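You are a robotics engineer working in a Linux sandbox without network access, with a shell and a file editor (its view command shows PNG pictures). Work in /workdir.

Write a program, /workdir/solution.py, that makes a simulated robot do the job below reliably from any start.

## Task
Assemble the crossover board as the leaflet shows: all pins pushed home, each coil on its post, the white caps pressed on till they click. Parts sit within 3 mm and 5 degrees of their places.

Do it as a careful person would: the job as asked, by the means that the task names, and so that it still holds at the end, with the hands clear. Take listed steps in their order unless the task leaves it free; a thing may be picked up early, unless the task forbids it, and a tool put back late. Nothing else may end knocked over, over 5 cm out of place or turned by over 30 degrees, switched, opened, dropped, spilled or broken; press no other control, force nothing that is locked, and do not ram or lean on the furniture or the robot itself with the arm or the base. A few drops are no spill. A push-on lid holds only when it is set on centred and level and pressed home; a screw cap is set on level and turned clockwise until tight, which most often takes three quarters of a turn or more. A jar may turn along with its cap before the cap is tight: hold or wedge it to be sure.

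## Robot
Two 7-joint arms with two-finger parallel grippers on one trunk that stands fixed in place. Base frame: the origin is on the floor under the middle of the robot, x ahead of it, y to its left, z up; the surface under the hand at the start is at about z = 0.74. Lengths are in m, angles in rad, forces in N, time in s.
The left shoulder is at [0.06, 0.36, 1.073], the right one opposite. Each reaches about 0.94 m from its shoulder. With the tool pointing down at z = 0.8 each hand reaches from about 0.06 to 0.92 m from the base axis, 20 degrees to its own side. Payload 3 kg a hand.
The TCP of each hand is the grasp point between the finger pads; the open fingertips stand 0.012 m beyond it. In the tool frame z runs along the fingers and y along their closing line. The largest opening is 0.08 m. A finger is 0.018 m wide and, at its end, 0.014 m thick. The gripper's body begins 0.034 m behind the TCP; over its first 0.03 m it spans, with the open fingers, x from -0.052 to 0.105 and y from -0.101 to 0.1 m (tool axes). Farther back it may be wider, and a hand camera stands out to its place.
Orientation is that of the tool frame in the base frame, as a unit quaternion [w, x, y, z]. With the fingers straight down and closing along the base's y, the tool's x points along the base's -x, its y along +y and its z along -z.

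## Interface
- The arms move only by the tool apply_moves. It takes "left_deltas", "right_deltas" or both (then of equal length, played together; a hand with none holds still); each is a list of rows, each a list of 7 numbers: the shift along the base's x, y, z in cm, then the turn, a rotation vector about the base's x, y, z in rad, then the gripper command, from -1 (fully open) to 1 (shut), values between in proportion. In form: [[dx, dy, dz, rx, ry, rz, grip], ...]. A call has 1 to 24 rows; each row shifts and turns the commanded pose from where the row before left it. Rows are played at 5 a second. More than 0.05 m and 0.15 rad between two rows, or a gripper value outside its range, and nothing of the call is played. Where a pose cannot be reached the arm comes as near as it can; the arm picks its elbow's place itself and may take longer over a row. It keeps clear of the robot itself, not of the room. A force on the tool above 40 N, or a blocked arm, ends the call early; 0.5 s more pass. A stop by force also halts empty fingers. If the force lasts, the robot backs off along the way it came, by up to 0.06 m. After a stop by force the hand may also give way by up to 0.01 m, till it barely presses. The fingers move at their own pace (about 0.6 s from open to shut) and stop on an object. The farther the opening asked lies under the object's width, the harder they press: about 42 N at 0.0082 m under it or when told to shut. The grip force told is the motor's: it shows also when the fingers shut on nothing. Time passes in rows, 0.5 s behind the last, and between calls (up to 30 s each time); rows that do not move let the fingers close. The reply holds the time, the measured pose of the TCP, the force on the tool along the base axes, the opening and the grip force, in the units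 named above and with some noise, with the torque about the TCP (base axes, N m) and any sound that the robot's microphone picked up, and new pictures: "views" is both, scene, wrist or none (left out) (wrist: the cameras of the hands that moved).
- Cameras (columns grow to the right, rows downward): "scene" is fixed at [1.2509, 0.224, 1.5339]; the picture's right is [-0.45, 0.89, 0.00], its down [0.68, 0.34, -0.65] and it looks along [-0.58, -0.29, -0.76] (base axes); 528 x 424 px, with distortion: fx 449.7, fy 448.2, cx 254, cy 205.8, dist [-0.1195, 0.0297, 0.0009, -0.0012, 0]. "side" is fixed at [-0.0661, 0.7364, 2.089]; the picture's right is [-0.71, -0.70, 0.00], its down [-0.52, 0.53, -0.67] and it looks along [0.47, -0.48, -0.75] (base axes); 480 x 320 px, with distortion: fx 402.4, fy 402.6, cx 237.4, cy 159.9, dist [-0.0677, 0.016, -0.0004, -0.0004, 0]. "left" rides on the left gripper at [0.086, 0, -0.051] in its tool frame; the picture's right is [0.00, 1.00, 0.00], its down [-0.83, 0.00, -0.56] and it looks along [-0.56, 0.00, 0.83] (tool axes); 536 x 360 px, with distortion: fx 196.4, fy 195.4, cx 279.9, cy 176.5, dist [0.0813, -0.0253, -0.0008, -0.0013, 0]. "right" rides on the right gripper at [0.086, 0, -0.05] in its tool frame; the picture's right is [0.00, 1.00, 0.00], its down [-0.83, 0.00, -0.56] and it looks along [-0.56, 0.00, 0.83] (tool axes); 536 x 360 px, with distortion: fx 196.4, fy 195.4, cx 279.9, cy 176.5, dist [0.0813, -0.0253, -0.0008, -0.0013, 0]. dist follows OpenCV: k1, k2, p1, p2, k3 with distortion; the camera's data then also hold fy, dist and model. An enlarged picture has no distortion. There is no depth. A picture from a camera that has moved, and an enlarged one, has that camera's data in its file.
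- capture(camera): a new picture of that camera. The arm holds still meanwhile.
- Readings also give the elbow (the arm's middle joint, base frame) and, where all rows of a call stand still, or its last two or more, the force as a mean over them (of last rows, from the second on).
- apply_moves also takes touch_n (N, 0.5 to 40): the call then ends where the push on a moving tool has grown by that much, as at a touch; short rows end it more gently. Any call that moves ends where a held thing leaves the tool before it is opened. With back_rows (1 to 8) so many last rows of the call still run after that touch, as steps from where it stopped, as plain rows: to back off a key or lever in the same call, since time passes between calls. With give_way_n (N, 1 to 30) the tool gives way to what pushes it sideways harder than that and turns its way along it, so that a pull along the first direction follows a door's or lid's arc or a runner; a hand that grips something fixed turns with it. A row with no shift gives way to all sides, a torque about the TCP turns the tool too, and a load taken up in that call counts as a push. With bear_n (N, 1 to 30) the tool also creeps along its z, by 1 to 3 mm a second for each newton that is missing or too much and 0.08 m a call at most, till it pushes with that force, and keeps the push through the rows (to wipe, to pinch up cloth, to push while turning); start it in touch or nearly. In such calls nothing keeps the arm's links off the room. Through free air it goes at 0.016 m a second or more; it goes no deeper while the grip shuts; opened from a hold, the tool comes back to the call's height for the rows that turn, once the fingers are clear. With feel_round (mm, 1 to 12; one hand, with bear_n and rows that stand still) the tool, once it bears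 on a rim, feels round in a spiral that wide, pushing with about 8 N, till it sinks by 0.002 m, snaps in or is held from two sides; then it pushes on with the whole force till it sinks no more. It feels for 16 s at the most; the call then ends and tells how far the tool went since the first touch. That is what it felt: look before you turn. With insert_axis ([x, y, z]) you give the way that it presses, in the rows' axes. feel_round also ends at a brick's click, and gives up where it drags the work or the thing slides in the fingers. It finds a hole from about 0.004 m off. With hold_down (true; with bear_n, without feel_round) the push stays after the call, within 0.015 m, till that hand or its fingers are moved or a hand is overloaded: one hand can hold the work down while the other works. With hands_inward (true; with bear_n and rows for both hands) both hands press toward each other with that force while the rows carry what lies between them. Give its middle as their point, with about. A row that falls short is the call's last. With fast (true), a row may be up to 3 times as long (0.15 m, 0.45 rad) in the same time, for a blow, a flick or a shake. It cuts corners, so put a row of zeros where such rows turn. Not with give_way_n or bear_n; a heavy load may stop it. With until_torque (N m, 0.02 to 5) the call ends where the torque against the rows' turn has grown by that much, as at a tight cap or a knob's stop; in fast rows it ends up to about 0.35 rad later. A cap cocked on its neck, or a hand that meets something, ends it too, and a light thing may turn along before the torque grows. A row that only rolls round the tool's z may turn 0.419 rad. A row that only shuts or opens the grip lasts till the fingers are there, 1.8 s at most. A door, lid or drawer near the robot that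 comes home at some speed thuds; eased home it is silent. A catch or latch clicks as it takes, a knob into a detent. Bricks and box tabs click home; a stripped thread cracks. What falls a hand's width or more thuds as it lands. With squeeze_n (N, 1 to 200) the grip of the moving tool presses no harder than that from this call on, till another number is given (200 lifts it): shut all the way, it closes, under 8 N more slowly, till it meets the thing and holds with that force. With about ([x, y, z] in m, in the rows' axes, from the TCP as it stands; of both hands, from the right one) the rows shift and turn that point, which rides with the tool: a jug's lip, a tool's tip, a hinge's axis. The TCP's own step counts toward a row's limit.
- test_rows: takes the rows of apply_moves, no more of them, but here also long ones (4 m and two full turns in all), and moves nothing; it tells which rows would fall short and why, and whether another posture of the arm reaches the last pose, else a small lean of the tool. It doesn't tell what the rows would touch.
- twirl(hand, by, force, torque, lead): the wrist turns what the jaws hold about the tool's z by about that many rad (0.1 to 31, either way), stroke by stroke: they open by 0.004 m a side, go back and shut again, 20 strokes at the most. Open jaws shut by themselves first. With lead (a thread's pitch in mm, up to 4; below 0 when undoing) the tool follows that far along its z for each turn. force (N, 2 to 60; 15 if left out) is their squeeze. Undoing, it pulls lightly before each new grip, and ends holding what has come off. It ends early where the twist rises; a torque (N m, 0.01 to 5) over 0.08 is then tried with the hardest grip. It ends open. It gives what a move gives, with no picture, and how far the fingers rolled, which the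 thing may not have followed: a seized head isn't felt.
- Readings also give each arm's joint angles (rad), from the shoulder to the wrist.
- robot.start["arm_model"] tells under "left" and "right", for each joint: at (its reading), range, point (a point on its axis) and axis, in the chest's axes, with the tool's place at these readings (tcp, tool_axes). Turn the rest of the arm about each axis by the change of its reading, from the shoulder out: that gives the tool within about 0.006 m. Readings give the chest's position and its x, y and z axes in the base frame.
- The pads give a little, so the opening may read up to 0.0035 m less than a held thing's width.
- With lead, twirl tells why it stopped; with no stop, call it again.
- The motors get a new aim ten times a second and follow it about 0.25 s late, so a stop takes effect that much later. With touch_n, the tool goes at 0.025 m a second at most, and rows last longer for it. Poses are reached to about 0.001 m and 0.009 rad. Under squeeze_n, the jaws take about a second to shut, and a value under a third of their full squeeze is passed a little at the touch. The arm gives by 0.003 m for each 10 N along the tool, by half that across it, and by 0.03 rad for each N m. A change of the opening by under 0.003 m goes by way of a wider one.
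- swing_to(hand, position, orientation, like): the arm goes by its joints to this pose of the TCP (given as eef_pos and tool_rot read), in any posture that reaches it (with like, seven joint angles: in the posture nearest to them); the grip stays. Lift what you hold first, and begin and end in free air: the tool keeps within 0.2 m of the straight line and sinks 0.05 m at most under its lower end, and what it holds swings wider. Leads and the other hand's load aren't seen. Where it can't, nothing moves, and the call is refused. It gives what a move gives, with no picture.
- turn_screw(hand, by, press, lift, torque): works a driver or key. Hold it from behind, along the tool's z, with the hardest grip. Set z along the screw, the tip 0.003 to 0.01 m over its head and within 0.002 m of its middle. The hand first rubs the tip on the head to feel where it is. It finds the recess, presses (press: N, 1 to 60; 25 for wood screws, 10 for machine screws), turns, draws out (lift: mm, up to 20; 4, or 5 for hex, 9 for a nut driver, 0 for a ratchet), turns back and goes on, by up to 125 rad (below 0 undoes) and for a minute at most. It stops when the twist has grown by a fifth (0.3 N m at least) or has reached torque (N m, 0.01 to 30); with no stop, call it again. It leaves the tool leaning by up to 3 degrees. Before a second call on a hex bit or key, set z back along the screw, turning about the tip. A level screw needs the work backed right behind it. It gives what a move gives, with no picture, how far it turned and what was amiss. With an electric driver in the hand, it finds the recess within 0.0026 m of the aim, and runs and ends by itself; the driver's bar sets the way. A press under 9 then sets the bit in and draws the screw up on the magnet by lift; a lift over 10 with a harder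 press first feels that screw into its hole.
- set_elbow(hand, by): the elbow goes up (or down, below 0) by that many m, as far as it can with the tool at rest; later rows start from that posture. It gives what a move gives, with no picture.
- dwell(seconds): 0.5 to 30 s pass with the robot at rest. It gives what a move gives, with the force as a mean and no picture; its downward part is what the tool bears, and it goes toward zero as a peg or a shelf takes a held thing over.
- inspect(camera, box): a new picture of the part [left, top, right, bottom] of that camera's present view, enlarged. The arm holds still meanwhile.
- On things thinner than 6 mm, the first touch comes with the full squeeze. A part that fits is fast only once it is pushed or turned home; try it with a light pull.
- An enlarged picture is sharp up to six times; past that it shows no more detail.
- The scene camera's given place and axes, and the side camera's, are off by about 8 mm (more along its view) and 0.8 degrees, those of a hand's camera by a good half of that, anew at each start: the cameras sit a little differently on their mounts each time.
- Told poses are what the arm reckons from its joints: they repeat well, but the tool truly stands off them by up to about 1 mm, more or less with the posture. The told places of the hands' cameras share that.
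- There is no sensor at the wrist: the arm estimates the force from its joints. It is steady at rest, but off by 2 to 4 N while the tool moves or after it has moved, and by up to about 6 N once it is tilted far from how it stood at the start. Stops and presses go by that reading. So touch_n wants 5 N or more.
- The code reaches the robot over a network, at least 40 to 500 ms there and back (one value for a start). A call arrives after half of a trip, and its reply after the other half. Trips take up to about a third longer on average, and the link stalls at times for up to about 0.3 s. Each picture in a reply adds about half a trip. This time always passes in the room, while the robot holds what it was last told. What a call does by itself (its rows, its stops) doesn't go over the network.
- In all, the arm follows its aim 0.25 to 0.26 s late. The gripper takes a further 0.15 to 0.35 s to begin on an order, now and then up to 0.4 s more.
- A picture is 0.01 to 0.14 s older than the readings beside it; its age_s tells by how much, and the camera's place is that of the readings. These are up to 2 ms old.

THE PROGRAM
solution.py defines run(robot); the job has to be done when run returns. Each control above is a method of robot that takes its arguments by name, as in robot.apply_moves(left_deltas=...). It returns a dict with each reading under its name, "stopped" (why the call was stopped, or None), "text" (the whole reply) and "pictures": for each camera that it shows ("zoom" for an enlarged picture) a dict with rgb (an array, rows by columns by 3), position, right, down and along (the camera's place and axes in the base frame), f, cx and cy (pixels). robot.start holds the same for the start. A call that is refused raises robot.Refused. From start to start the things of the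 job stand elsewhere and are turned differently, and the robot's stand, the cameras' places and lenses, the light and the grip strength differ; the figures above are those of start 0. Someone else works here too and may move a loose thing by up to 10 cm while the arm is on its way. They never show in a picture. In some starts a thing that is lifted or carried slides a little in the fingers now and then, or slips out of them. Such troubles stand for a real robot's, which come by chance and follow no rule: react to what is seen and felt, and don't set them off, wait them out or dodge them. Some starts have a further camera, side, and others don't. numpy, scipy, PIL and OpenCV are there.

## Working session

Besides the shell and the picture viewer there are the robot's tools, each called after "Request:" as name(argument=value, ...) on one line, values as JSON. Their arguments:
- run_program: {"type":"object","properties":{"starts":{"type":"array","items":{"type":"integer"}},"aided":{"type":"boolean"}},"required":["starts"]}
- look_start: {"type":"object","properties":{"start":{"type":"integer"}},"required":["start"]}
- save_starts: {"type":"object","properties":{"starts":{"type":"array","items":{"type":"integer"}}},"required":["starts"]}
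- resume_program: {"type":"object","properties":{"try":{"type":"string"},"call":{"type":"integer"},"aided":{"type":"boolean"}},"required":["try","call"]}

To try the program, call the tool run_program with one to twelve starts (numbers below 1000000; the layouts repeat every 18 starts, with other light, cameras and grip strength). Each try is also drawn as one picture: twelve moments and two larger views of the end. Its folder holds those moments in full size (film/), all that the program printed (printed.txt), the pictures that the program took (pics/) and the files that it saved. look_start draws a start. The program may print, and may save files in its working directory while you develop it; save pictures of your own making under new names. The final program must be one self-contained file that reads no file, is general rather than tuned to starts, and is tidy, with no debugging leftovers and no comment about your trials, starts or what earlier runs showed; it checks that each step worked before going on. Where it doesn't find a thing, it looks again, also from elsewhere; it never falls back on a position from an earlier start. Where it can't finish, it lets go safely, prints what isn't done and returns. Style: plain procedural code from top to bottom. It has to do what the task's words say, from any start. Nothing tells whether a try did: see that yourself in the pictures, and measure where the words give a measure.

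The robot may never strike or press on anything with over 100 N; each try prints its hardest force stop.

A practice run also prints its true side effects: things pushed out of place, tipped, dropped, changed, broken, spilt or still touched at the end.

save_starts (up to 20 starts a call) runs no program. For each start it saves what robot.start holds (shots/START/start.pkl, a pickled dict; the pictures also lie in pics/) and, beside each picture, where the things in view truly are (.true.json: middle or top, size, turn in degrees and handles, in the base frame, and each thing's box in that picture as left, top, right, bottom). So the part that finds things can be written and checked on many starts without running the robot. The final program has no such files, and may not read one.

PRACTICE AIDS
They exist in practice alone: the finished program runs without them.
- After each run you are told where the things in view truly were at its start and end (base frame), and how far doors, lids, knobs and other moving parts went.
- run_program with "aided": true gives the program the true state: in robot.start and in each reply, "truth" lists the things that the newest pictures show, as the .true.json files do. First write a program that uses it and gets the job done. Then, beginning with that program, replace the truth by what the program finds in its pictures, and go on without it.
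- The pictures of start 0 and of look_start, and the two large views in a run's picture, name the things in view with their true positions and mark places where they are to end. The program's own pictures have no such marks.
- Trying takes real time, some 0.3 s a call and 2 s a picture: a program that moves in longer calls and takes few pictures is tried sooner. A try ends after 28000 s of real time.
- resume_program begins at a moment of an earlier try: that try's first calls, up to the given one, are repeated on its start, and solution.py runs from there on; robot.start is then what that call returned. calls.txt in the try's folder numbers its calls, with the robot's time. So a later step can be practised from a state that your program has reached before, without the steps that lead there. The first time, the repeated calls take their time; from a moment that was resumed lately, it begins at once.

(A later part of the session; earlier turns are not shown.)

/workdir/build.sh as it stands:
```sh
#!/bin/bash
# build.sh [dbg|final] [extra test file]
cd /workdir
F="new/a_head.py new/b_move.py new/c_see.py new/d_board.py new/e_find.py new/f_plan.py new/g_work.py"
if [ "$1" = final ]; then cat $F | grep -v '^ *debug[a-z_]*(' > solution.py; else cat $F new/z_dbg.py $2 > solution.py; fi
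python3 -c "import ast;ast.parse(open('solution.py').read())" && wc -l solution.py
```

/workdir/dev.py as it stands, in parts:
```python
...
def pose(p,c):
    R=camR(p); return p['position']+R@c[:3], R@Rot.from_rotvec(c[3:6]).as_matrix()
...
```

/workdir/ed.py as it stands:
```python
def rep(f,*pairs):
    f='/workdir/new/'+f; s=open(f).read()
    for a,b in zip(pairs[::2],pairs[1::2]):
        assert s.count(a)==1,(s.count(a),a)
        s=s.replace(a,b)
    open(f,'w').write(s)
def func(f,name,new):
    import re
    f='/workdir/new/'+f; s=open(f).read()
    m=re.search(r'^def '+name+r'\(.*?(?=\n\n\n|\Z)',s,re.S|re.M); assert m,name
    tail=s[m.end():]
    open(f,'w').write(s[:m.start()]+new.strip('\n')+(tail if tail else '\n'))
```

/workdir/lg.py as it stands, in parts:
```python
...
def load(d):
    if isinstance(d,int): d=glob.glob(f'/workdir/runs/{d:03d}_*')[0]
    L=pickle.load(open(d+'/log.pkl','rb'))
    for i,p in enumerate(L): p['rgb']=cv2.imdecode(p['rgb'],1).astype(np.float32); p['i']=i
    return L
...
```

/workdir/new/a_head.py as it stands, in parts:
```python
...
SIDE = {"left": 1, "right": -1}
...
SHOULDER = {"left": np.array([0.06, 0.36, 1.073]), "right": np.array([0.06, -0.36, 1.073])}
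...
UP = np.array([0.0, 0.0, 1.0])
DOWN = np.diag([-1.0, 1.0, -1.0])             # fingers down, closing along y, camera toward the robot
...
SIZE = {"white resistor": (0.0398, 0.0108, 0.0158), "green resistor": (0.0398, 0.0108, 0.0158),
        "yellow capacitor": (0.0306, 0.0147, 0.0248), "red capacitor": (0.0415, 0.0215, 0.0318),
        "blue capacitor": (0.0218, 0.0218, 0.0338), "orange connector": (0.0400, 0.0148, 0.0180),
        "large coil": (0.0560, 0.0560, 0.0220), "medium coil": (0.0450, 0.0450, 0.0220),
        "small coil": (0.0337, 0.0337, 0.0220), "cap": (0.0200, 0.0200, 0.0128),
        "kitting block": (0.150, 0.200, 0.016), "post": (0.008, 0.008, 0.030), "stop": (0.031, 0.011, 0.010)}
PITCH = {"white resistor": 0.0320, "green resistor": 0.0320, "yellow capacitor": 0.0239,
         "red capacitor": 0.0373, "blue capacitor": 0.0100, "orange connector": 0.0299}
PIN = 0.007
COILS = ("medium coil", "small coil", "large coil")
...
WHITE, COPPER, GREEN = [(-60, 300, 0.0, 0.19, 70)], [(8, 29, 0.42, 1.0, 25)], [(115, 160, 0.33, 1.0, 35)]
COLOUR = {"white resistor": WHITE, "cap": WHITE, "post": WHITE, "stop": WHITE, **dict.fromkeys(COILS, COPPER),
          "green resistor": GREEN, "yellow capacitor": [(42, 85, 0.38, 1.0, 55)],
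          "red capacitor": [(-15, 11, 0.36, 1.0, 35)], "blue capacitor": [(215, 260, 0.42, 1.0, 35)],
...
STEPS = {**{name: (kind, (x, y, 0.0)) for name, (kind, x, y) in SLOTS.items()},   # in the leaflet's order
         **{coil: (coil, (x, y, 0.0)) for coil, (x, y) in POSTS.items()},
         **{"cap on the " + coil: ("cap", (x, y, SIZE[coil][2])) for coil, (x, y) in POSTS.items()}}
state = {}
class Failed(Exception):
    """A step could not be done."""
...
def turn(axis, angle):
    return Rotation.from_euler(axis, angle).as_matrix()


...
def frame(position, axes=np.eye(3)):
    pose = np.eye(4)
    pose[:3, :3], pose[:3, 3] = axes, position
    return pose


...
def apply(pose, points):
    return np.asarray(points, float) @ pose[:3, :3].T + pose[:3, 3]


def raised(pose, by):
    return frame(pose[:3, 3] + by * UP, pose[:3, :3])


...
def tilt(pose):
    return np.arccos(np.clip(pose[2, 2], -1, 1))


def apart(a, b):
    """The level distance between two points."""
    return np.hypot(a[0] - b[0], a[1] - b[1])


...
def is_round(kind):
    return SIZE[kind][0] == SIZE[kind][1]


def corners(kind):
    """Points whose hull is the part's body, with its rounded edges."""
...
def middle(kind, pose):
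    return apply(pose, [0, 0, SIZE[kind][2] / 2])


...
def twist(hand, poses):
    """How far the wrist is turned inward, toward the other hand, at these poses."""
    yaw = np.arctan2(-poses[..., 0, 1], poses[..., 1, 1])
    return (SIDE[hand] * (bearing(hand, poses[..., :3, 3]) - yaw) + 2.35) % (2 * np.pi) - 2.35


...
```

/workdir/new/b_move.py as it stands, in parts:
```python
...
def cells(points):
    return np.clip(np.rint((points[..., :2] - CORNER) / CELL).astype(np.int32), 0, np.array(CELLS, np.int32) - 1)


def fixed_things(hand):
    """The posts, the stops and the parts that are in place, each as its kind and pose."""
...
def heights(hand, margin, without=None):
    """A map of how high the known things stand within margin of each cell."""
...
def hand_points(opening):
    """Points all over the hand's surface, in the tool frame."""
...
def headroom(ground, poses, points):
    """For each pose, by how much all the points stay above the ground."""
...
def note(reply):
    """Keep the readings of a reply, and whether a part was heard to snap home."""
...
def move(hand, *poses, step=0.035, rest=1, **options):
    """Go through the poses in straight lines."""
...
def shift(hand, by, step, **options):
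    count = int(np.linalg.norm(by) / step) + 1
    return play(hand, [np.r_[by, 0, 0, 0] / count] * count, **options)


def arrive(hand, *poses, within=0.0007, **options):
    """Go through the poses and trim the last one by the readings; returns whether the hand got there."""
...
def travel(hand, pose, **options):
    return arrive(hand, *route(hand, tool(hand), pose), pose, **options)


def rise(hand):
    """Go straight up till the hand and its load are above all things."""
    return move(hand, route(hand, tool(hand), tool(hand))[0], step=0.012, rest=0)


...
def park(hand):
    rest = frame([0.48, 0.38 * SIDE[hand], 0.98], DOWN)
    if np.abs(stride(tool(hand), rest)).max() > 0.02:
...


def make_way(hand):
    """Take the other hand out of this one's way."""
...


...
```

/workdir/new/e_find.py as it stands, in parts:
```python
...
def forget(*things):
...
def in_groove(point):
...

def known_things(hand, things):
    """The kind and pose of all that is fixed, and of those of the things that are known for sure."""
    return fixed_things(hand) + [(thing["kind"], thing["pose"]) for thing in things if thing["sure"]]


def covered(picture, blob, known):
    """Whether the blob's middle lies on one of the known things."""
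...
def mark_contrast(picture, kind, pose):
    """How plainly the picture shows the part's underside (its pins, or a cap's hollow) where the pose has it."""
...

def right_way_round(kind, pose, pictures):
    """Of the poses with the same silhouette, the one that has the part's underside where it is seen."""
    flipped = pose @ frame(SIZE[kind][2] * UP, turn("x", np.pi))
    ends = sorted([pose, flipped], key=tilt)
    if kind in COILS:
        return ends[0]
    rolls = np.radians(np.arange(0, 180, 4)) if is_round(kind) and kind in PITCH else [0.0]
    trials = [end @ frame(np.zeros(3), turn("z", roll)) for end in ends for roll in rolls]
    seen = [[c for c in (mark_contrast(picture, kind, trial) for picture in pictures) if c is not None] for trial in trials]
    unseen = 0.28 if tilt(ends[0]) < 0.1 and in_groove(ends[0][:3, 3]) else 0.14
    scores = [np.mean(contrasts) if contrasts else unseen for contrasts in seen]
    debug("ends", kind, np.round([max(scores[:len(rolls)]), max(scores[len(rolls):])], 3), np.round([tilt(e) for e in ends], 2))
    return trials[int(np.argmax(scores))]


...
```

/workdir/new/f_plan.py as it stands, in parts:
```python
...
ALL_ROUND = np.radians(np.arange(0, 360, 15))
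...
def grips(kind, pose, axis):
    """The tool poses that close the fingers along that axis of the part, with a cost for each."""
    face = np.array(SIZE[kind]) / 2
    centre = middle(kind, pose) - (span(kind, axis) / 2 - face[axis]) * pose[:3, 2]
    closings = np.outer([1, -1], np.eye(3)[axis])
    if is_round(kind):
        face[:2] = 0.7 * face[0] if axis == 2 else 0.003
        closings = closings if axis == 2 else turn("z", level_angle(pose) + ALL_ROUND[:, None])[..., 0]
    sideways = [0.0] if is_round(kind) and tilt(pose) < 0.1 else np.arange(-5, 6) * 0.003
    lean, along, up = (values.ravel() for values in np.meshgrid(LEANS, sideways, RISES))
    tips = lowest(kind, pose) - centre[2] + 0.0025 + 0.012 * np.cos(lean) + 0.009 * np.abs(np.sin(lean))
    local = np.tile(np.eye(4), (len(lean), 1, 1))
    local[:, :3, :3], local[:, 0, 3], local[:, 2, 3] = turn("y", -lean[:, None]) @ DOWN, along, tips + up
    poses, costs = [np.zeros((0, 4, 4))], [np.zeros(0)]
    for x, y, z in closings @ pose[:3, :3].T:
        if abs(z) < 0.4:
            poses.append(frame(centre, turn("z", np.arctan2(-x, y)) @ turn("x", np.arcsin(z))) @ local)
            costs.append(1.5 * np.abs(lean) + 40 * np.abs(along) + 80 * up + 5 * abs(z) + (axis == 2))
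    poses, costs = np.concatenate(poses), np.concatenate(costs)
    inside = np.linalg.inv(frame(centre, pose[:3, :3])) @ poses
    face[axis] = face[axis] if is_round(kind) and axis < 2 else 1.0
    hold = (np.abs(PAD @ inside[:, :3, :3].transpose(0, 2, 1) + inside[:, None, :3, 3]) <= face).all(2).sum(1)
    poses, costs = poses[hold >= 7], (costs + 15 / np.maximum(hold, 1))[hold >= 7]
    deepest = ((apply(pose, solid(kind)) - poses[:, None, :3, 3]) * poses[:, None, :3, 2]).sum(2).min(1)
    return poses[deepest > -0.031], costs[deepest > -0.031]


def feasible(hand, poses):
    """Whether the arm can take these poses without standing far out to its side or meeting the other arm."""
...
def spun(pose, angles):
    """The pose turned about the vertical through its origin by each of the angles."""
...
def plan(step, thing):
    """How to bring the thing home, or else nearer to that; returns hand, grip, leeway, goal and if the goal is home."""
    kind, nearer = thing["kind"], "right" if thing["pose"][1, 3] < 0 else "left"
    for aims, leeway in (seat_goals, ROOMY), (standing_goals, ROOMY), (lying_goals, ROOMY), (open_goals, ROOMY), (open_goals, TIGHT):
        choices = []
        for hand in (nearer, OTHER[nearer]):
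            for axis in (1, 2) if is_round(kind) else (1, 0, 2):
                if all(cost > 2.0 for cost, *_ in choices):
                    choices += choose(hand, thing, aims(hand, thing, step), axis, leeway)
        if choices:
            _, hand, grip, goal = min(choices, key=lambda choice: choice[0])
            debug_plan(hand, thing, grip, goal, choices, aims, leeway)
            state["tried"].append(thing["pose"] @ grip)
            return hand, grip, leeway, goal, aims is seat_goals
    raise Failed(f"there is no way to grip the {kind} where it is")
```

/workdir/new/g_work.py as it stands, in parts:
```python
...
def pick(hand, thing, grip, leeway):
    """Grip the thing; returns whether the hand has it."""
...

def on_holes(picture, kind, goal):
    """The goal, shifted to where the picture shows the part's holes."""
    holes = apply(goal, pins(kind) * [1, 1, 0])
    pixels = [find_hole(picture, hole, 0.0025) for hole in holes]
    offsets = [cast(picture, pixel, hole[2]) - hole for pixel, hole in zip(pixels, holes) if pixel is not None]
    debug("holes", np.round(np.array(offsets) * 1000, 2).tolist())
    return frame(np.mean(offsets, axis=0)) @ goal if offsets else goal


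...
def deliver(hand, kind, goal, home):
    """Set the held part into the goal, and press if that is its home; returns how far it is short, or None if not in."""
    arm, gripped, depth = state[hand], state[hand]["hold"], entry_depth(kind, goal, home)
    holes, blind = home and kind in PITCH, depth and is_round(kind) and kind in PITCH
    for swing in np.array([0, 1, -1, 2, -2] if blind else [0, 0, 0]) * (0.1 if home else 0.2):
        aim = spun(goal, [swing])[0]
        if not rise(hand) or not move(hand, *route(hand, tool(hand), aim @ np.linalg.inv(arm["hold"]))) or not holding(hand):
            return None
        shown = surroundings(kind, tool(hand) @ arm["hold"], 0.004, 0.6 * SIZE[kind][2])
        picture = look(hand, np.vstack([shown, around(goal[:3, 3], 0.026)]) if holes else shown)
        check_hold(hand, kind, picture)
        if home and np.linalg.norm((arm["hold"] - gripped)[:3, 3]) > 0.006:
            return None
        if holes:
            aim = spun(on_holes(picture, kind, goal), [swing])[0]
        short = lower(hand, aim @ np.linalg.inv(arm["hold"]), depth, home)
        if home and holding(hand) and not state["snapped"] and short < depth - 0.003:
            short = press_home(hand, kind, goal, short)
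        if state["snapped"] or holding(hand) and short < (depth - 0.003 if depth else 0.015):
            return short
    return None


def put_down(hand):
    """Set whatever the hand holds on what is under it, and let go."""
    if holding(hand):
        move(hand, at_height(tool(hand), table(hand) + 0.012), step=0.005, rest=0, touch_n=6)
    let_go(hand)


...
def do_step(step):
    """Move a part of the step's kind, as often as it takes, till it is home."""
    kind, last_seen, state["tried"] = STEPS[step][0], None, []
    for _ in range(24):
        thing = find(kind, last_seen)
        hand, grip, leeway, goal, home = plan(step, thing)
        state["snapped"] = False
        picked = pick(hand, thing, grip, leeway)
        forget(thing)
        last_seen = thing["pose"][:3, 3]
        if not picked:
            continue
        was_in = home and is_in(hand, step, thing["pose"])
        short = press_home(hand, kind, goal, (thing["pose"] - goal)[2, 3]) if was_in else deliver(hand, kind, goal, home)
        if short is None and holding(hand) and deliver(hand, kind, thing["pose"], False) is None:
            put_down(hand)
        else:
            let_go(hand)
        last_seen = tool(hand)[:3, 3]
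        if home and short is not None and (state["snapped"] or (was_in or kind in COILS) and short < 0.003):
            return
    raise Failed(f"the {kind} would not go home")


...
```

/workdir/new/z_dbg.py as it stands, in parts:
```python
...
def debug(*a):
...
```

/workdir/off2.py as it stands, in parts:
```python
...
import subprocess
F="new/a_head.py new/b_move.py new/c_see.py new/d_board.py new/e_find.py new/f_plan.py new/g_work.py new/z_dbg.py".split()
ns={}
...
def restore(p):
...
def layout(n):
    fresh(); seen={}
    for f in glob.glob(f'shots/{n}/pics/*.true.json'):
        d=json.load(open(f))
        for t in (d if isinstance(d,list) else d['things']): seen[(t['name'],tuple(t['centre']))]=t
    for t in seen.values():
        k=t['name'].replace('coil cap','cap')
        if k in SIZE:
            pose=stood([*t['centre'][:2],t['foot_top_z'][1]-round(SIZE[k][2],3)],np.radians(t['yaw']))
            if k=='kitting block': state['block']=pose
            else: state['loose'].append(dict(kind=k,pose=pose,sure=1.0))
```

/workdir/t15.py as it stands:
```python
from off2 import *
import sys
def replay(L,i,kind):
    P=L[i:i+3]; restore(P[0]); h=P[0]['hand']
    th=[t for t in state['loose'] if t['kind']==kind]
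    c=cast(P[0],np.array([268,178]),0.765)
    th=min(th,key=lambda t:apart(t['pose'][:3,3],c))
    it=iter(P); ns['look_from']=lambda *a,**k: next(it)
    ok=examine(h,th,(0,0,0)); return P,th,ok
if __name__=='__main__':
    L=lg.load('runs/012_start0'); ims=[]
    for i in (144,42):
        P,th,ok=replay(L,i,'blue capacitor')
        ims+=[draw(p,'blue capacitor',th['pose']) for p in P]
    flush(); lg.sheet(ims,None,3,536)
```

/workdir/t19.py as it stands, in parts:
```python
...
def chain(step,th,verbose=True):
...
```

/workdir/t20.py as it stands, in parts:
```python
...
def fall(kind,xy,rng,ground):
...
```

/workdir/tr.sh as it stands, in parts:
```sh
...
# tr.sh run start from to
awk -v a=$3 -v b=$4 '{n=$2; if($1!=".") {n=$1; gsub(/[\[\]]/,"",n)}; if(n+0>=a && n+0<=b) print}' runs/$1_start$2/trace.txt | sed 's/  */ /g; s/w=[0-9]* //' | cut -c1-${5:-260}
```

View /workdir/pics/m.png

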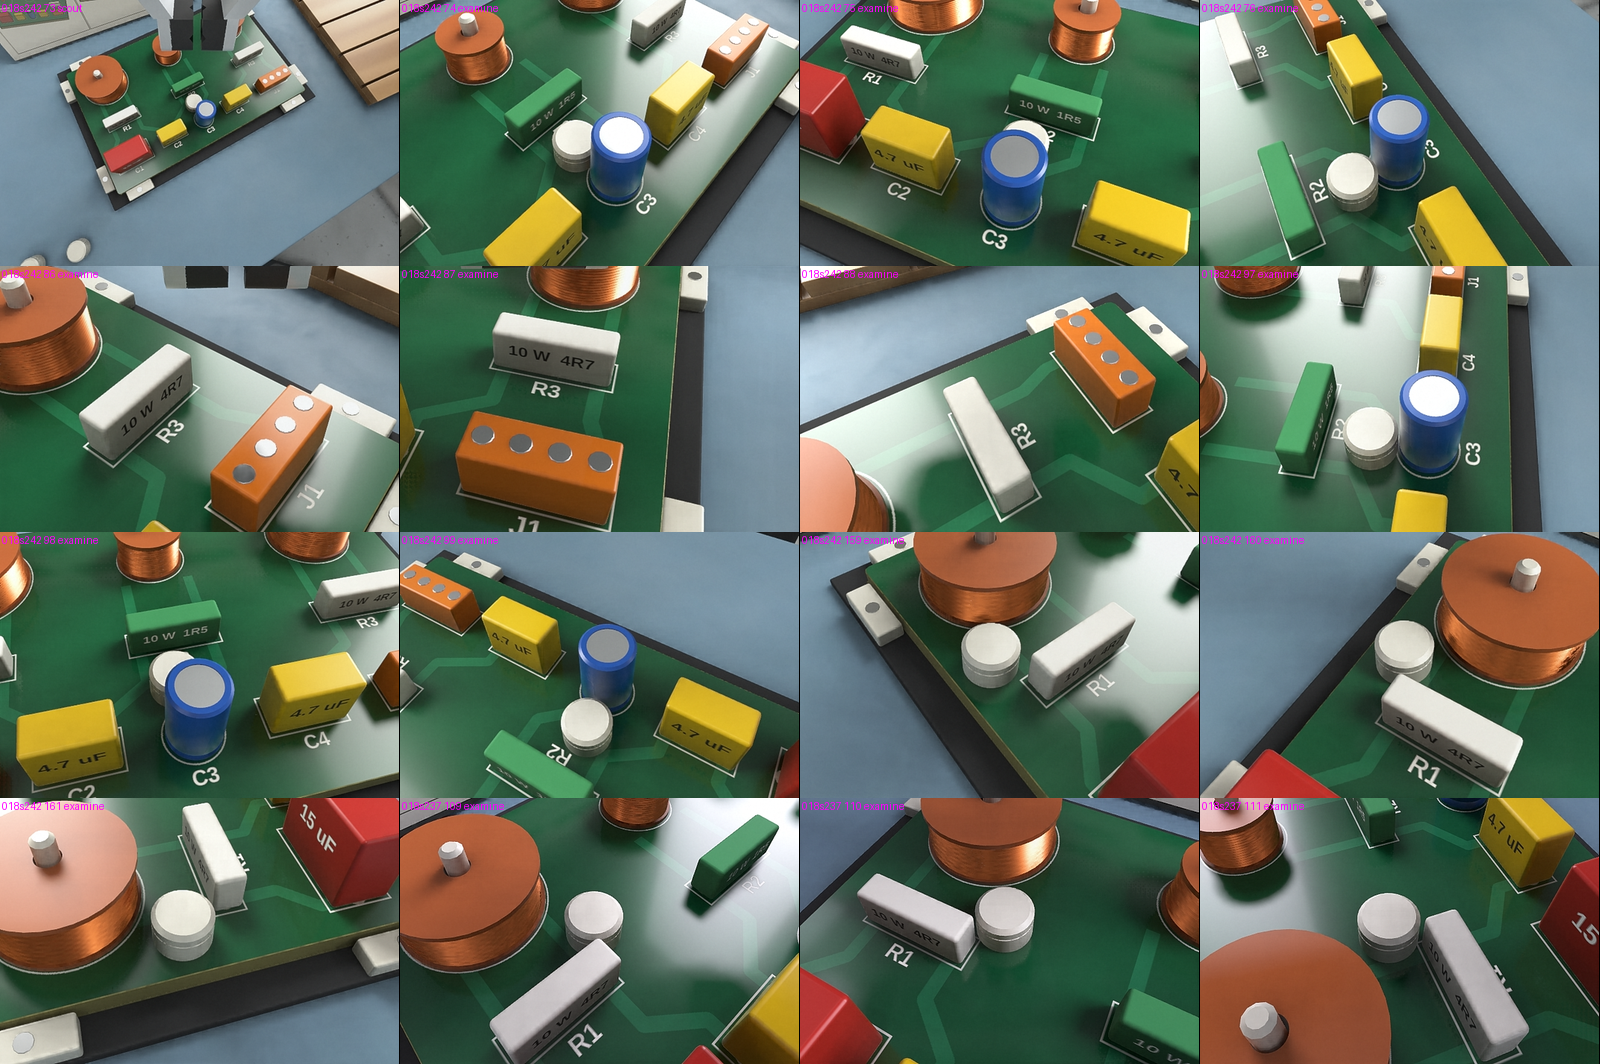

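```bash
cd /workdir && cp -r new new_bak_019 && python3 - <<'E'
from ed import *
rep('f_plan.py','''    sideways = [0.0] if is_round(kind) and tilt(pose) < 0.1 else np.arange(-5, 6) * 0.003
''','''    sideways = 0.003 * (np.arange(-2, 3) if is_round(kind) and abs(pose[2, 2]) > 0.99 else np.arange(-5, 6))
''')
rep('a_head.py',
'''        "kitting block": (0.150, 0.200, 0.016), "post": (0.008, 0.008, 0.030), "stop": (0.031, 0.011, 0.010)}''',
'''        "kitting block": (0.150, 0.200, 0.016), "post": (0.008, 0.008, 0.030), "stop": (0.031, 0.011, 0.010),
        "silver disc": (0.016, 0.016, 0.001)}     # on top of the blue capacitor''',
'''COLOUR = {"white resistor": WHITE, "cap": WHITE, "post": WHITE, "stop": WHITE, **dict.fromkeys(COILS, COPPER),
''','''COLOUR = {**dict.fromkeys(["white resistor", "cap", "post", "stop", "silver disc"], WHITE), **dict.fromkeys(COILS, COPPER),
''')
func('e_find.py','known_things','''
def known_things(hand, things):
    """The kind and pose of all that is fixed, and of those of the things that are known for sure."""
    known = fixed_things(hand) + [(thing["kind"], thing["pose"]) for thing in things if thing["sure"]]
    return known + [("silver disc", pose @ frame(0.033 * UP)) for kind, pose in known if kind == "blue capacitor"]
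''')
E
python3 t18.py 018s242:73:74 018s242:96:97 2>&1 | cut -c1-300; cat t19.py
cat > t26.py <<'E'
# Monte-Carlo: a part that fell anywhere on the board
from t20 import *
seed,N=map(int,sys.argv[1:3]); steps=sys.argv[3].split(',')
for s in range(seed,seed+N):
    rng=np.random.default_rng(s); n=rng.integers(18); layout(n)
    if 'block' not in state or len(state['loose'])<14: continue
    for h in SIDE: state[h]['leaflet']=(0.862 if n in(8,12) else 0.90,0.25*SIDE[h])
    k=int(rng.choice(steps))
    for step in list(STEPS)[:k+1]:
        kind=STEPS[step][0]; th=min([t for t in state['loose'] if t['kind']==kind],key=lambda t:apart(t['pose'][:3,3],SHOULDER['right' if kind in PITCH else 'left']))
        forget(th); state['done'].append(step)
    state['done'].pop()
    xy=np.array([rng.uniform(0.68,0.82),rng.uniform(-0.13,0.13)])
    th['pose']=fall(kind,xy,rng,heights('left',0.0))
    if tilt(th['pose'])>3.0 and kind in COILS: th['pose']=th['pose']@frame(SIZE[kind][2]*UP,turn('x',np.pi))
    state['loose'].append(th); p0=th['pose'].copy(); t0=time.time()
    out=chain(step,th,False)
    ok=out[-1].startswith('seat')
    print(s,n,step,np.round(middle(kind,p0),3),np.round(p0[2,:3],2),' '.join(out),round(time.time()-t0),'' if ok else 'BAD',flush=True)
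E
(timeout 540 python3 t26.py 1000 70 11,12,13 > /tmp/mc1.txt 2>&1 &) ; timeout 540 python3 t26.py 2000 100 3,4,5,6,7,8,9,10 > /tmp/mc2.txt 2>&1; sleep 5; wc -l /tmp/mc1.txt /tmp/mc2.txt; grep -h "BAD" /tmp/mc1.txt /tmp/mc2.txt | cut -c1-200; grep -c TIGHT /tmp/mc1.txt /tmp/mc2.txt
```

```text
018s242:73:74 cap 0.4
[0] seen p73 cap 0.715 -0.002 q0.82?; cap 0.723 0.084 q0.64?; cap 0.669 0.096 q0.51?; cap 0.725 -0.113 q0.38?; cap 0.676 0.041 q0.32?; cap 0.672 -0.093 q0.19?
[0] ends cap [0.14  0.092] [0.   3.14]
[0] examined p74 cap [ 0.7124 -0.0001  0.7593] z [0. 0. 1.] x [-0.99  0.16  0.  ] q0.71 err=[ 0.4 -0.1  0.3] true yaw -90.0 tilt 0
True 4.2
018s242:96:97 cap 0.6
[0] seen p96 cap 0.715 -0.002 q0.82?; cap 0.724 0.083 q0.58?; cap 0.670 0.097 q0.54?; cap 0.727 -0.111 q0.36?; cap 0.677 0.041 q0.30?; cap 0.673 -0.086 q0.19?
[0] ends cap [0.14  0.271] [0.   3.14]
[0] examined p97 cap [ 0.7123 -0.0003  0.7593] z [ 0. -0. -1.] x [0.25 0.97 0.  ] q0.77 err=[ 0.3 -0.3  0.3] true yaw -90.0 tilt 0
True 1.2
# plan chains from logged failing states
from off2 import *
from t15 import replay
import sys
ns['can_follow']=lambda h,p: True
def settle(th,goal):
    k=th['kind']; R=goal[:3,:3]; i=np.abs(R[2]).argmax(); v=R[:,i]*np.sign(R[2,i])
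    if is_round(k) and i<2: z=R[:,2]; t=z*[1,1,0]; r=Rotation.align_vectors([t/np.linalg.norm(t)],[z])[0].as_matrix()
    else: r=Rotation.align_vectors([UP],[v])[0].as_matrix()
    p=frame(middle(k,goal),r@R)@frame(-SIZE[k][2]/2*UP); p=raised(p,lowest(k,goal)-lowest(k,p))
    if tilt(p)<0.1: p=stood(p[:3,3],heading(p))
    th['pose']=p
def chain(step,th,verbose=True):
    state['tried']=[]; out=[]
    for k in range(6):
        t0=time.time()
        try: hand,grip,lee,goal,home=plan(step,th)
        except Failed as e: out.append('FAIL'); break
        l=ns['_LINES'].pop(); ns['_LINES'].clear(); w=l.split(); out.append(w[2]+'-'+w[3]+w[4][0])
        if verbose: print('  ',l[9:],round(time.time()-t0,1))
        if home: break
        settle(th,goal)
    return out
if __name__=='__main__':
  for a in sys.argv[1:]:
    r,i=a.split(':'); L=lg.load(glob.glob('runs/'+r.replace('s','_start'))[0]); restore(L[int(i)]); step=list(STEPS)[len(state['done'])]
    P,th,ok=replay(L,int(i),STEPS[step][0]); print(a,ns['_LINES'][-1][4:]); print(chain(step,th))
   65 /tmp/mc1.txt
   92 /tmp/mc2.txt
  157 total
1043 12 cap on the medium coil [ 0.709 -0.026  0.763] [0.85 0.52 0.  ] FAIL 3 BAD
1049 16 cap on the medium coil [0.754 0.065 0.763] [ 0.68 -0.74 -0.  ] FAIL 3 BAD
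1058 17 cap on the medium coil [ 0.713 -0.007  0.763] [-0.28  0.96 -0.  ] FAIL 4 BAD
1065 16 cap on the large coil [0.716 0.096 0.763] [0.23 0.97 0.  ] FAIL 4 BAD
1066 17 cap on the small coil [ 0.763 -0.12   0.763] [ 1.    0.08 -0.  ] FAIL 3 BAD
/tmp/mc1.txt:6
/tmp/mc2.txt:1
```

```bash
cd /workdir && python3 t19.py 018s237:109 018s242:159 018s242:74 2>&1 | cut -c1-250; cat > t27.py <<'E'
# which-way-round decisions: contrasts per view for the best roll of either end, against truth
from off2 import *
from t15 import replay
import sys
dirs=sorted(sum([glob.glob('runs/'+a.replace('s','_start')) for a in sys.argv[1:]],[]))
orig=ns['right_way_round']; out=[]
def spy(kind,pose,pictures):
    spy.args=(kind,pose,pictures); return orig(kind,pose,pictures)
ns['right_way_round']=spy
for d in dirs:
    L=lg.load(d)
    for i in [p['i'] for p in L if p['tag']=='examine'][::3]:
        restore(L[i]); kind=STEPS[list(STEPS)[len(state['done'])]][0]; spy.args=None
        if kind in COILS: continue
        try: P,th,ok=replay(L,i,kind)
        except Exception as e: continue
        if not ok: continue
        kind,pose,pics=spy.args
        ts=[t for t in P[-1]['truth'] if t['name'].replace('coil cap','cap')==kind]
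        if not ts: continue
        t=min(ts,key=lambda t:np.linalg.norm(t['centre']-middle(kind,pose)))
        ends=sorted([pose,pose@frame(SIZE[kind][2]*UP,turn('x',np.pi))],key=tilt)
        rolls=np.radians(np.arange(0,180,4)) if is_round(kind) and kind in PITCH else [0.0]
        C=[[[mark_contrast(p,kind,e@frame(np.zeros(3),turn('z',r))) for p in pics] for r in rolls] for e in ends]
        if kind=='cap': true=int(t['tilt']>90) if abs(t['tilt']-90)>20 else None
        else: true=int(np.argmin([np.linalg.norm(apply(e,[0,0,(SIZE[kind][2]-PIN)/2])-t['centre']) for e in ends]))
        out.append((d,i,kind,true,C,tilt(ends[0])<0.1 and in_groove(ends[0][:3,3])))
pickle.dump(out,open('/tmp/ends_'+sys.argv[1][:3]+'.pkl','wb'))
E
(python3 t27.py '017s*' &) ; python3 t27.py '018s*'; sleep 45; python3 - <<'E'
import pickle,numpy as np
D=pickle.load(open('/tmp/ends_017.pkl','rb'))+pickle.load(open('/tmp/ends_018.pkl','rb'))
for name,f in (('mean',np.mean),('median',np.median)):
    bad=[];mar=[]
    for d,i,kind,true,C,g in D:
        if true is None: continue
        s=[max((f([c for c in r if c is not None]) if any(c is not None for c in r) else (0.28 if g else 0.14)) for r in e) for e in C]
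        m=s[true]-s[1-true]; mar.append(m)
        if m<0.04: bad.append((d[5:],i,kind[:6],true,np.round(s,3).tolist()))
    print(name,len(mar),bad)
E
```

```text
018s237:109 examined p109 cap [0.7509 0.0575 0.7594] z [0. 0. 1.] x [-0.95  0.33  0.  ] q0.87 err=[-0.1 -0.5  0.4] true yaw -83.0 tilt 0
   openTIGHT x left cap [0.75  0.052 0.771] tw1.22 lean-0 roll0 -> [ 0.603 -0.035  0.757] tw0.49 lean-0 roll0 tilt0 [2.0] 3.5
   seat y right cap [ 0.598 -0.032  0.755] tw0.43 lean6 roll0 -> [ 0.789 -0.005  0.791] tw0.08 lean6 roll0 tilt0 [1.2] 0.9
['openTIGHT-xl', 'seat-yr']
018s242:159 examined p159 cap [0.755  0.1099 0.7593] z [0. 0. 1.] x [-0.97  0.23  0.  ] q0.92 err=[ 1.  -0.1  0.3] true yaw -89.0 tilt 0
['FAIL']
018s242:74 examined p74 cap [ 0.7124 -0.      0.7593] z [0. 0. 1.] x [0.86 0.51 0.  ] q0.72 err=[ 0.4 -0.   0.3] true yaw -90.0 tilt 0
   seat y right cap [0.715 0.    0.768] tw-0.49 lean-3 roll-0 -> [ 0.793 -0.092  0.79 ] tw0.44 lean-3 roll-0 tilt0 [1.2] 0.5
['seat-yr']Traceback (most recent call last):
  File "<stdin>", line 2, in <module>
FileNotFoundError: [Errno 2] No such file or directory: '/tmp/ends_017.pkl'
```

```bash
cd /workdir && while pgrep -f t27.py >/dev/null; do sleep 5; done; cat > t28.py <<'E'
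import pickle,numpy as np,glob
D=sum([pickle.load(open(f,'rb')) for f in glob.glob('/tmp/ends_*.pkl')],[])
for name,f in (('mean',np.mean),('median',np.median)):
    bad=[];mar=[]
    for d,i,kind,true,C,g in D:
        if true is None: continue
        s=[max((f([c for c in r if c is not None]) if any(c is not None for c in r) else (0.28 if g else 0.14)) for r in e) for e in C]
        m=s[true]-s[1-true]; mar.append(m)
        if m<0.04: bad.append((d[5:],i,kind[:6],true,[round(float(x),3) for x in s]))
    print(name,len(mar),*bad,sep='\n  ')
E
ls /tmp/ends_*; python3 t28.py
```

```text
/tmp/ends_017.pkl
/tmp/ends_018.pkl
mean
  266
  ('018_start242', 97, 'cap', 0, [0.14, 0.27])
  ('018_start242', 127, 'cap', 0, [0.14, 0.127])
  ('017_start224', 140, 'cap', 0, [0.14, 0.205])
  ('017_start226', 80, 'blue c', 0, [0.14, 0.152])
median
  266
  ('017_start226', 80, 'blue c', 0, [0.14, 0.191])
```

```bash
cd /workdir && python3 - <<'E'
from ed import *
rep('e_find.py','scores = [np.mean(contrasts) if','scores = [np.median(contrasts) if')
rep('f_plan.py','''    raise Failed(f"there is no way to grip the {kind} where it is")
''','''    return None


def plan_drag(thing):
    """How shut fingertips can drag the thing by its top toward more room; returns the hand, its pose and the shift."""
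    centre, body = middle(thing["kind"], thing["pose"]), apply(thing["pose"], corners(thing["kind"]))
    top, points, choices = np.r_[centre[:2], body[:, 2].max() + 0.012], hand_points(0.0), []
    for hand in SIDE:
        ground, walls = heights(hand, 0.0, thing), heights(hand, 0.002, thing)
        crowding = cv2.blur(ground, (31, 31))
        for way in turn("z", ALL_ROUND[:, None])[..., 0]:
            path = np.array([frame(length * way) for length in (0.0, 0.008, 0.016, 0.024)])
            for ahead in (0.0, 0.006, 0.012) if headroom(ground, path[1:], 0.7 * body + 0.3 * centre).min() > 0 else ():
                tips = spun(frame(top + ahead * way, DOWN), ALL_ROUND)
                good = feasible(hand, tips) & np.all([headroom(walls, stop @ tips, points) > 0.001 for stop in path], 0)
                cost = crowding[tuple(cells(top + 0.024 * way))] + 0.1 * ahead
                choices += [(cost + 0.0005 * (twist(hand, tip) - 0.6) ** 2, hand, tip, 0.024 * way) for tip in tips[good]]
    if not choices:
        raise Failed(f"there is no way to get at the {thing['kind']} where it is")
    debug("drag", [np.round(x, 3) if k != 1 else x for k, x in enumerate(min(choices, key=lambda choice: choice[0]))][1::2], len(choices))
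    return min(choices, key=lambda choice: choice[0])[1:]
''',
'''    """How to bring the thing home, or else nearer to that; returns hand, grip, leeway, goal and if the goal is home."""''',
'''    """How to bring the thing home, or nearer to that: hand, grip, leeway, goal and whether that is home; else None."""''')
rep('g_work.py','''def on_holes(picture, kind, goal):''','''def drag(hand, pose, by):
    """Set the shut fingertips on what is under the pose, and draw it along."""
    make_way(hand)
    state[hand]["opening"] = 0.001
    if travel(hand, raised(pose, 0.03)) and arrive(hand, raised(pose, 0.003), step=0.005, touch_n=8):
        if not move(hand, raised(pose, -0.006), step=0.002, rest=0, touch_n=5):
            shift(hand, by, 0.002, bear_n=6)
    rise(hand)


def on_holes(picture, kind, goal):''',
'''        hand, grip, leeway, goal, home = plan(step, thing)
        state["snapped"] = False
        picked = pick(hand, thing, grip, leeway)
        forget(thing)
        last_seen = thing["pose"][:3, 3]
        if not picked:
            continue
''','''        choice, last_seen, state["snapped"] = plan(step, thing), thing["pose"][:3, 3], False
        if choice is None:
            drag(*plan_drag(thing))
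            forget(thing)
            continue
        hand, grip, leeway, goal, home = choice
        picked = pick(hand, thing, grip, leeway)
        forget(thing)
        if not picked:
            continue
''')
s=open('t19.py').read()
s=s.replace('''        try: hand,grip,lee,goal,home=plan(step,th)
        except Failed as e: out.append('FAIL'); break
''','''        c=plan(step,th)
        if c is None:
            try: hand,tip,by=plan_drag(th)
            except Failed as e: out.append('FAIL'); break
            out.append('drag'+hand[0]+str(np.round(by[:2]*1000))); th['pose']=frame(by)@th['pose']; ns['_LINES'].clear()
            th['pose']=raised(th['pose'],-headroom(heights(hand,0.0,th),th['pose'][None],corners(th['kind']))[0]); continue
        hand,grip,lee,goal,home=c
''')
open('t19.py','w').write(s)
E
python3 t19.py 018s242:159 | cut -c1-200; for s in 1043 1049 1058 1065 1066; do python3 t26.py $s 1 11,12,13; done; grep -n "picture 15[89]\|picture 161\|FAILED" runs/018_start242/trace.txt | cut -c1-100; sed -n 1,5p runs/018_start242/calls.txt | cut -c1-200
```

```text
018s242:159 examined p159 cap [0.755  0.1099 0.7593] z [0. 0. 1.] x [-0.97  0.23  0.  ] q0.92 err=[ 1.  -0.1  0.3] true yaw -89.0 tilt 0
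   seat x left cap [0.755 0.134 0.767] tw0.71 lean-0 roll0 -> [0.792 0.085 0.789] tw0.69 lean-0 roll0 tilt0 [0.6] 0.6
['dragl[ 0. 24.]', 'seat-xl']
1043 12 cap on the medium coil [ 0.709 -0.026  0.763] [0.85 0.52 0.  ] dragr[ 21. -12.] lyin-yr stan-yl seat-yr 7 
1049 16 cap on the medium coil [0.754 0.065 0.763] [ 0.68 -0.74 -0.  ] dragl[-17. -17.] lyin-zl stan-xr seat-xr 8 
1058 17 cap on the medium coil [ 0.713 -0.007  0.763] [-0.28  0.96 -0.  ] dragr[12. 21.] stan-xr seat-yr 5 
1065 16 cap on the large coil [0.716 0.096 0.763] [0.23 0.97 0.  ] dragl[12. 21.] lyin-zl stan-xr seat-yl 8 
1066 17 cap on the small coil [ 0.763 -0.12   0.763] [ 1.    0.08 -0.  ] dragr[ -6. -23.] stan-yr seat-yr 5 
1015:[821] FAILED cap on the medium coil no cap was found
1082:   . 874 w=1309 picture 158 scout
1089:   . 878 w=1313 picture 159 examine
1096:   . 885 w=1323 picture 161 examine
1099:[885] FAILED cap on the large coil there is no way to grip the cap where it is
1 2.0 s apply_moves
2 5.1 s apply_moves
3 5.3 s inspect
4 7.1 s apply_moves
5 8.4 s apply_moves
```

```bash
cd /workdir && cat > mkres.py <<'E'
# mkres.py run:picture 'python to run' -> new/x_res.py (resume harness)
import sys,lg,glob,base64
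r,i=sys.argv[1].split(':'); p=lg.load(glob.glob('runs/'+r.replace('s','_start'))[0])[int(i)]
open('new/x_res.py','w').write(f'''

import base64 as _b64
def _run(robot):
    state.clear(); state.update(_pickle.loads(_b64.b64decode({base64.b64encode(p['state'])!r}))); state.update(robot=robot, snapped=False)
    note(robot.start)
    for hand in SIDE: state[hand]["lens"] = robot.capture(camera=hand)["pictures"][hand]
{chr(10).join("    "+l for l in sys.argv[2].split(";;"))}
    for hand in SIDE: park(hand)
''')
print('call',p['call'])
E
python3 mkres.py 018s242:158 'state["done"].remove("cap on the medium coil");;for step in ("cap on the large coil", "cap on the medium coil"):;;    debug("STEP", step); do_step(step); state["done"].append(step)' && ./build.sh dbg new/x_res.py; sed -n 872,876p runs/018_start242/calls.txt
```

```text
call 874
1479 solution.py
872 1283.8 s apply_moves
873 1286.2 s apply_moves
874 1286.4 s inspect
875 1288.3 s apply_moves
876 1289.5 s apply_moves
```

Request:
resume_program(try="018_start242", call=874, aided=true)

```text
start 242: the program ran to its end; ended at 1611 s after 208 calls; force stops 0; side effects: none; picture: runs/019_start242/film.png
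truly, at the start (base frame, m): large coil middle [0.857, 0.233, 0.751], turned -99.0 degrees; small coil middle [0.709, 0.315, 0.751], turned -92.0 degrees; medium coil middle [0.739, 0.23, 0.751], turned -98.0 degrees; white resistor middle [0.625, -0.241, 0.76], turned -95.0 degrees; green resistor middle [0.668, -0.321, 0.76], turned -95.0 degrees; white resistor middle [0.618, -0.316, 0.76], turned -95.0 degrees; red capacitor middle [0.774, -0.254, 0.768], turned -95.0 degrees; yellow capacitor middle [0.675, -0.245, 0.765], turned -95.0 degrees; blue capacitor middle [0.768, -0.329, 0.769], turned -95.0 degrees; yellow capacitor middle [0.718, -0.325, 0.765], turned -95.0 degrees; orange connector middle [0.725, -0.249, 0.761], turned -95.0 degrees; coil cap middle [0.631, 0.186, 0.746], turned -77.0 degrees; coil cap middle [0.598, 0.138, 0.746], turned -90.0 degrees; coil cap middle [0.639, 0.233, 0.746], turned -98.0 degrees; kitting block middle [0.696, -0.285, 0.748], turned -95.0 degrees; crossover board middle [0.745, -0.005, 0.764], turned -90.0 degrees
truly, at the end (base frame, m): large coil middle [0.792, 0.085, 0.764], turned -125.0 degrees; small coil middle [0.791, -0.004, 0.764], turned -154.0 degrees; medium coil middle [0.792, -0.095, 0.764], turned 97.0 degrees; white resistor middle [0.736, -0.095, 0.758], turned -90.0 degrees; green resistor middle [0.736, -0.005, 0.758], turned -90.0 degrees; white resistor middle [0.737, 0.085, 0.758], turned -90.0 degrees; red capacitor middle [0.691, 0.093, 0.766], turned -90.0 degrees; yellow capacitor middle [0.691, 0.041, 0.762], turned -90.0 degrees; blue capacitor middle [0.69, -0.002, 0.767], turned -90.0 degrees; yellow capacitor middle [0.69, -0.046, 0.762], turned -90.0 degrees; orange connector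 middle [0.69, -0.101, 0.759], turned -90.0 degrees; coil cap middle [0.792, 0.085, 0.782], turned -92.0 degrees; coil cap middle [0.791, -0.095, 0.782], turned -45.0 degrees; coil cap middle [0.791, -0.005, 0.782], turned -99.0 degrees; kitting block middle [0.696, -0.285, 0.748], turned -95.0 degrees
```

```bash
cd /workdir && grep -v '^   \.' runs/019_start242/trace.txt | grep -v "ends\|block" | cut -c1-210; grep -B4 -A2 "bear_n': 6" runs/019_start242/trace.txt | sed 's/  */ /g; s/w=[0-9]* //' | cut -c1-220;  grep -v '^   \.' runs/018_start236/trace.txt | awk '/DROP R3/,/STEP C2/' | grep -v "ends\|block" | cut -c1-190 | head -60
```

```text
[2] STEP cap on the large coil
[7] seen p0 cap 0.755 0.110 q1.00?; cap 0.726 0.088 q0.68?
[20] examined p1 cap [0.7549 0.1099 0.7593] z [0. 0. 1.] x [0.69 0.73 0.  ] q0.90 err=[ 0.9 -0.1  0.3] true yaw -89.0 tilt 0
[20] drag ['left', array([0.   , 0.024, 0.   ])] 166
[31] seen p4 cap 0.757 0.131 q0.76?; cap 0.674 0.002 q0.44?; cap 0.677 0.043 q0.24?
[42] examined p5 cap [0.7565 0.131  0.7547] z [-0.    0.65  0.76] x [-0.06  0.75 -0.65] q1.00 err=[ 0.5 -1.  -0.3] true yaw -87.0 tilt 41
[43] plan seat y left cap [0.757 0.134 0.764] tw1.25 lean36 roll0 -> [0.792 0.081 0.79 ] tw1.27 lean-5 roll-0 tilt0 [2.7]
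[49] near p8 [0.2 0.1 0. ] 0.4deg q0.97 err=[ 0.7 -0.9 -0.3] true yaw -87.0 tilt 41
[58] hold p9 [0.  0.5 1.7] 0.0deg q0.80 gap0.0187 err=[ 0.2 -0.2  0.6] true yaw -92.0 tilt 0
[60] touch 2.1 False
[61] pressed 1.0 True
[63] STEP cap on the medium coil
[66] seen p10 cap 0.726 0.088 q0.67?
[84] seen p14 cap 0.715 -0.002 q0.81?; cap 0.723 0.084 q0.68?; cap 0.725 -0.113 q0.33?; cap 0.668 0.099 q0.30?; cap 0.676 0.041 q0.29?; cap 0.676 -0.044 q0.28?; cap 0.672 -0.092 q0.20?
[165] seen p36 
[175] seen p37 cap 0.694 0.004 q0.68?; cap 0.663 -0.119 q0.44?
[187] examined p38 cap [ 0.7124 -0.0002  0.7593] z [0. 0. 1.] x [-0.87  0.5   0.  ] q0.72 err=[ 0.4 -0.2  0.3] true yaw -90.0 tilt 0
[191] plan seat y right cap [ 0.715 -0.     0.767] tw-0.50 lean-0 roll0 -> [ 0.793 -0.092  0.79 ] tw0.44 lean-0 roll0 tilt0 [1.0]
[193] near p41 [-3.6 -3.8  0. ] 0.0deg q0.60 err=[-3.2 -4.   0.3] true yaw -90.0 tilt 0
[200] hold p42 [-0.   0.9  3.5] 0.0deg q0.53 gap0.0187 err=[-2.7 -1.6  3.9] true yaw -46.0 tilt 0
[204] touch 11.3 False
[205] felt [-1.8 -2.4  2.9] True
[208] END 1611.1 14
 . 23 t=1320.9 l n=1 [0.7546, 0.1152, 0.8072] F=[0.0, -1.5, 1.6] gap=0.0 elb=0.24 q6=0.89 
 . 24 t=1321.8 l n=1 [0.7552, 0.116, 0.8074] F=[-0.3, -1.4, 1.2] gap=0.0 elb=0.24 q6=0.89 
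 . 25 t=1323.8 l n=7 {'touch_n': 8} [0.7548, 0.1165, 0.7807] F=[0.8, -2.0, 2.1] gap=0.0 elb=0.24 q6=0.85 
 . 26 t=1325.5 l n=5 {'touch_n': 5} [0.7557, 0.1162, 0.7781] F=[0.5, -1.0, 0.9] gap=0.0 elb=0.24 q6=0.85 stopped in row 5 (left hand): the force on the tool changed by as much as was asked; the commanded pose now lies on
 . 27 t=1328.8 l n=13 {'bear_n': 6} [0.7557, 0.1392, 0.7784] F=[-0.4, -1.1, 5.0] gap=0.0 elb=0.25 q6=0.83 
 . 28 t=1330.1 l n=3 [0.7546, 0.1399, 0.8057] F=[0.8, -1.2, 1.3] gap=0.0 elb=0.25 q6=0.87 
 . 29 t=1331.6 l n=4 [0.7427, 0.126, 0.884] F=[0.2, -1.1, -0.6] gap=0.0039 elb=0.24 q6=1.28 
[124] DROP R3 [ 0.63  -0.226  0.829]
[132] seen p22 yellow 0.663 -0.261 q0.96; yellow 0.681 -0.351 q0.81; red ca 0.756 -0.299 q0.94; orange 0.709 -0.279 q0.89; white  0.611 -0.221 q0.61?; white  0.749 -0.355 q0.51?
[143] examined p23 white resistor [ 0.6092 -0.2207  0.7613] z [-0.93  0.36 -0.  ] x [0.36 0.93 0.  ] q0.97 err=[ 0.4 -0.   0.3] true yaw -111.0 tilt 90
[144] plan stan x right white resistor [ 0.601 -0.218  0.773] tw-0.62 lean39 roll0 -> [ 0.612 -0.281  0.774] tw-0.53 lean-45 roll-0 tilt6 [4.5]
[153] near p26 [ 1.1 -0.5  0. ] -0.1deg q0.68 err=[ 1.6 -0.5  0.3] true yaw -111.0 tilt 90
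[168] hold p27 [-0.  -0.8  7.7] 0.0deg q0.62 gap0.0392 err=[-1.1 -0.7  7. ] true yaw -112.0 tilt 6
[170] touch 7.1 False
[173] touch 7.2 False
[173] dab 0.002 True
[178] touch 7.2 False
[178] dab -0.002 True
[181] touch 7.3 False
[181] dab 0.004 True
[184] touch 7.3 False
[184] dab -0.004 True
[187] hold p28 [ 0.  -0.6  1.1] 0.0deg q0.47 gap0.0392 err=[-1.4 -1.1  7.8] true yaw -112.0 tilt 6
[188] touch 14.8 False
[191] hold p29 [-0.   0.4  0.1] 0.0deg q0.52 gap0.0392 err=[-1.2 -1.   7.9] true yaw -112.0 tilt 6
[192] touch 15.1 False
[202] hold p30 [0.  1.  0.2] 0.0deg q0.48 gap0.0392 err=[-7.4  3.1  0.4] true yaw -111.0 tilt 89
[205] touch 1.1 False
[216] seen p31 yellow 0.667 -0.263 q0.99; orange 0.713 -0.281 q0.89; yellow 0.685 -0.351 q0.79; white  0.620 -0.224 q0.60?
[230] examined p32 white resistor [ 0.6183 -0.2242  0.7613] z [-0.93  0.36 -0.  ] x [0.36 0.93 0.  ] q0.96 err=[0.5 0.6 0.3] true yaw -111.0 tilt 90
[231] plan stan x right white resistor [ 0.61  -0.221  0.773] tw-0.62 lean39 roll0 -> [ 0.617 -0.283  0.774] tw-0.52 lean-45 roll-0 tilt6 [4.9]
[241] near p35 [ 1.7 -0.5  0. ] -0.5deg q0.59 err=[2.3 0.1 0.3] true yaw -111.0 tilt 90
[252] hold p36 [-0.   0.5  1.2] 0.0deg q0.88 gap0.0392 err=[ 1.9 -0.2 -0.3] true yaw -112.0 tilt 67
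[257] touch 49.4 False
[264] hold p37 [-0.   0.1 -0.2] 0.0deg q0.88 gap0.0392 err=[ 1.7 -0.3  0.2] true yaw -111.0 tilt 65
[269] touch 53.8 False
[276] hold p38 [ 0.  -0.2 -0.1] 0.0deg q0.89 gap0.0392 err=[ 1.6  0.2 -0.5] true yaw -111.0 tilt 63
[281] touch 54.1 False
[287] hold p39 [ 0.  -0.6 -0.2] 0.0deg q0.78 gap0.0392 err=[ 1.3 -0.1 -0.1] true yaw -111.0 tilt 90
[289] touch 0.4 False
[300] seen p40 yellow 0.667 -0.262 q0.98; orange 0.714 -0.281 q0.94; white  0.621 -0.224 q0.60?; white  0.575 -0.343 q0.31?
[313] examined p41 white resistor [ 0.6193 -0.224   0.7613] z [-0.93  0.36 -0.  ] x [0.36 0.93 0.  ] q0.98 err=[ 0.5 -0.3  0.3] true yaw -111.0 tilt 90
[314] plan stan x right white resistor [ 0.611 -0.221  0.773] tw-0.62 lean33 roll-0 -> [ 0.6   -0.319  0.776] tw-0.46 lean-46 roll-0 tilt11 [4.7]
[324] near p44 [ 1.4 -0.5  0. ] -0.3deg q0.67 err=[ 1.9 -0.8  0.3] true yaw -111.0 tilt 90
[335] hold p45 [ 0.  -1.3  7.9] 0.0deg q0.58 gap0.0392 err=[-1.2 -0.9  5.7] true yaw -112.0 tilt 11
[336] touch 11.8 False
[339] hold p46 [-0.   0.6 -0.9] 0.0deg q0.79 gap0.0392 err=[-0.8 -0.2  4.3] true yaw -112.0 tilt 11
[343] touch 5.1 False
[347] touch 5.1 False
[347] dab 0.002 True
[350] touch 5.1 False
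[350] dab -0.002 True
[353] touch 5.0 False
[353] dab 0.004 True
[356] touch 4.8 False
[356] dab -0.004 True
[359] hold p47 [-0.   0.5 -1.6] 0.0deg q0.56 gap0.0392 err=[-0.   0.   2.8] true yaw -112.0 tilt 9
[360] touch 9.3 False
[366] touch 9.4 False
[366] dab 0.002 True
[369] touch 3.1 False
[369] dab -0.002 True
[373] touch 3.1 False
[373] dab 0.004 True
[376] touch 9.2 False
[376] dab -0.004 True
[386] hold p48 [ 0.  -0.8  0.7] 0.0deg q0.44 gap0.0392 err=[-3.4  1.2  1.2] true yaw -111.0 tilt 88
```

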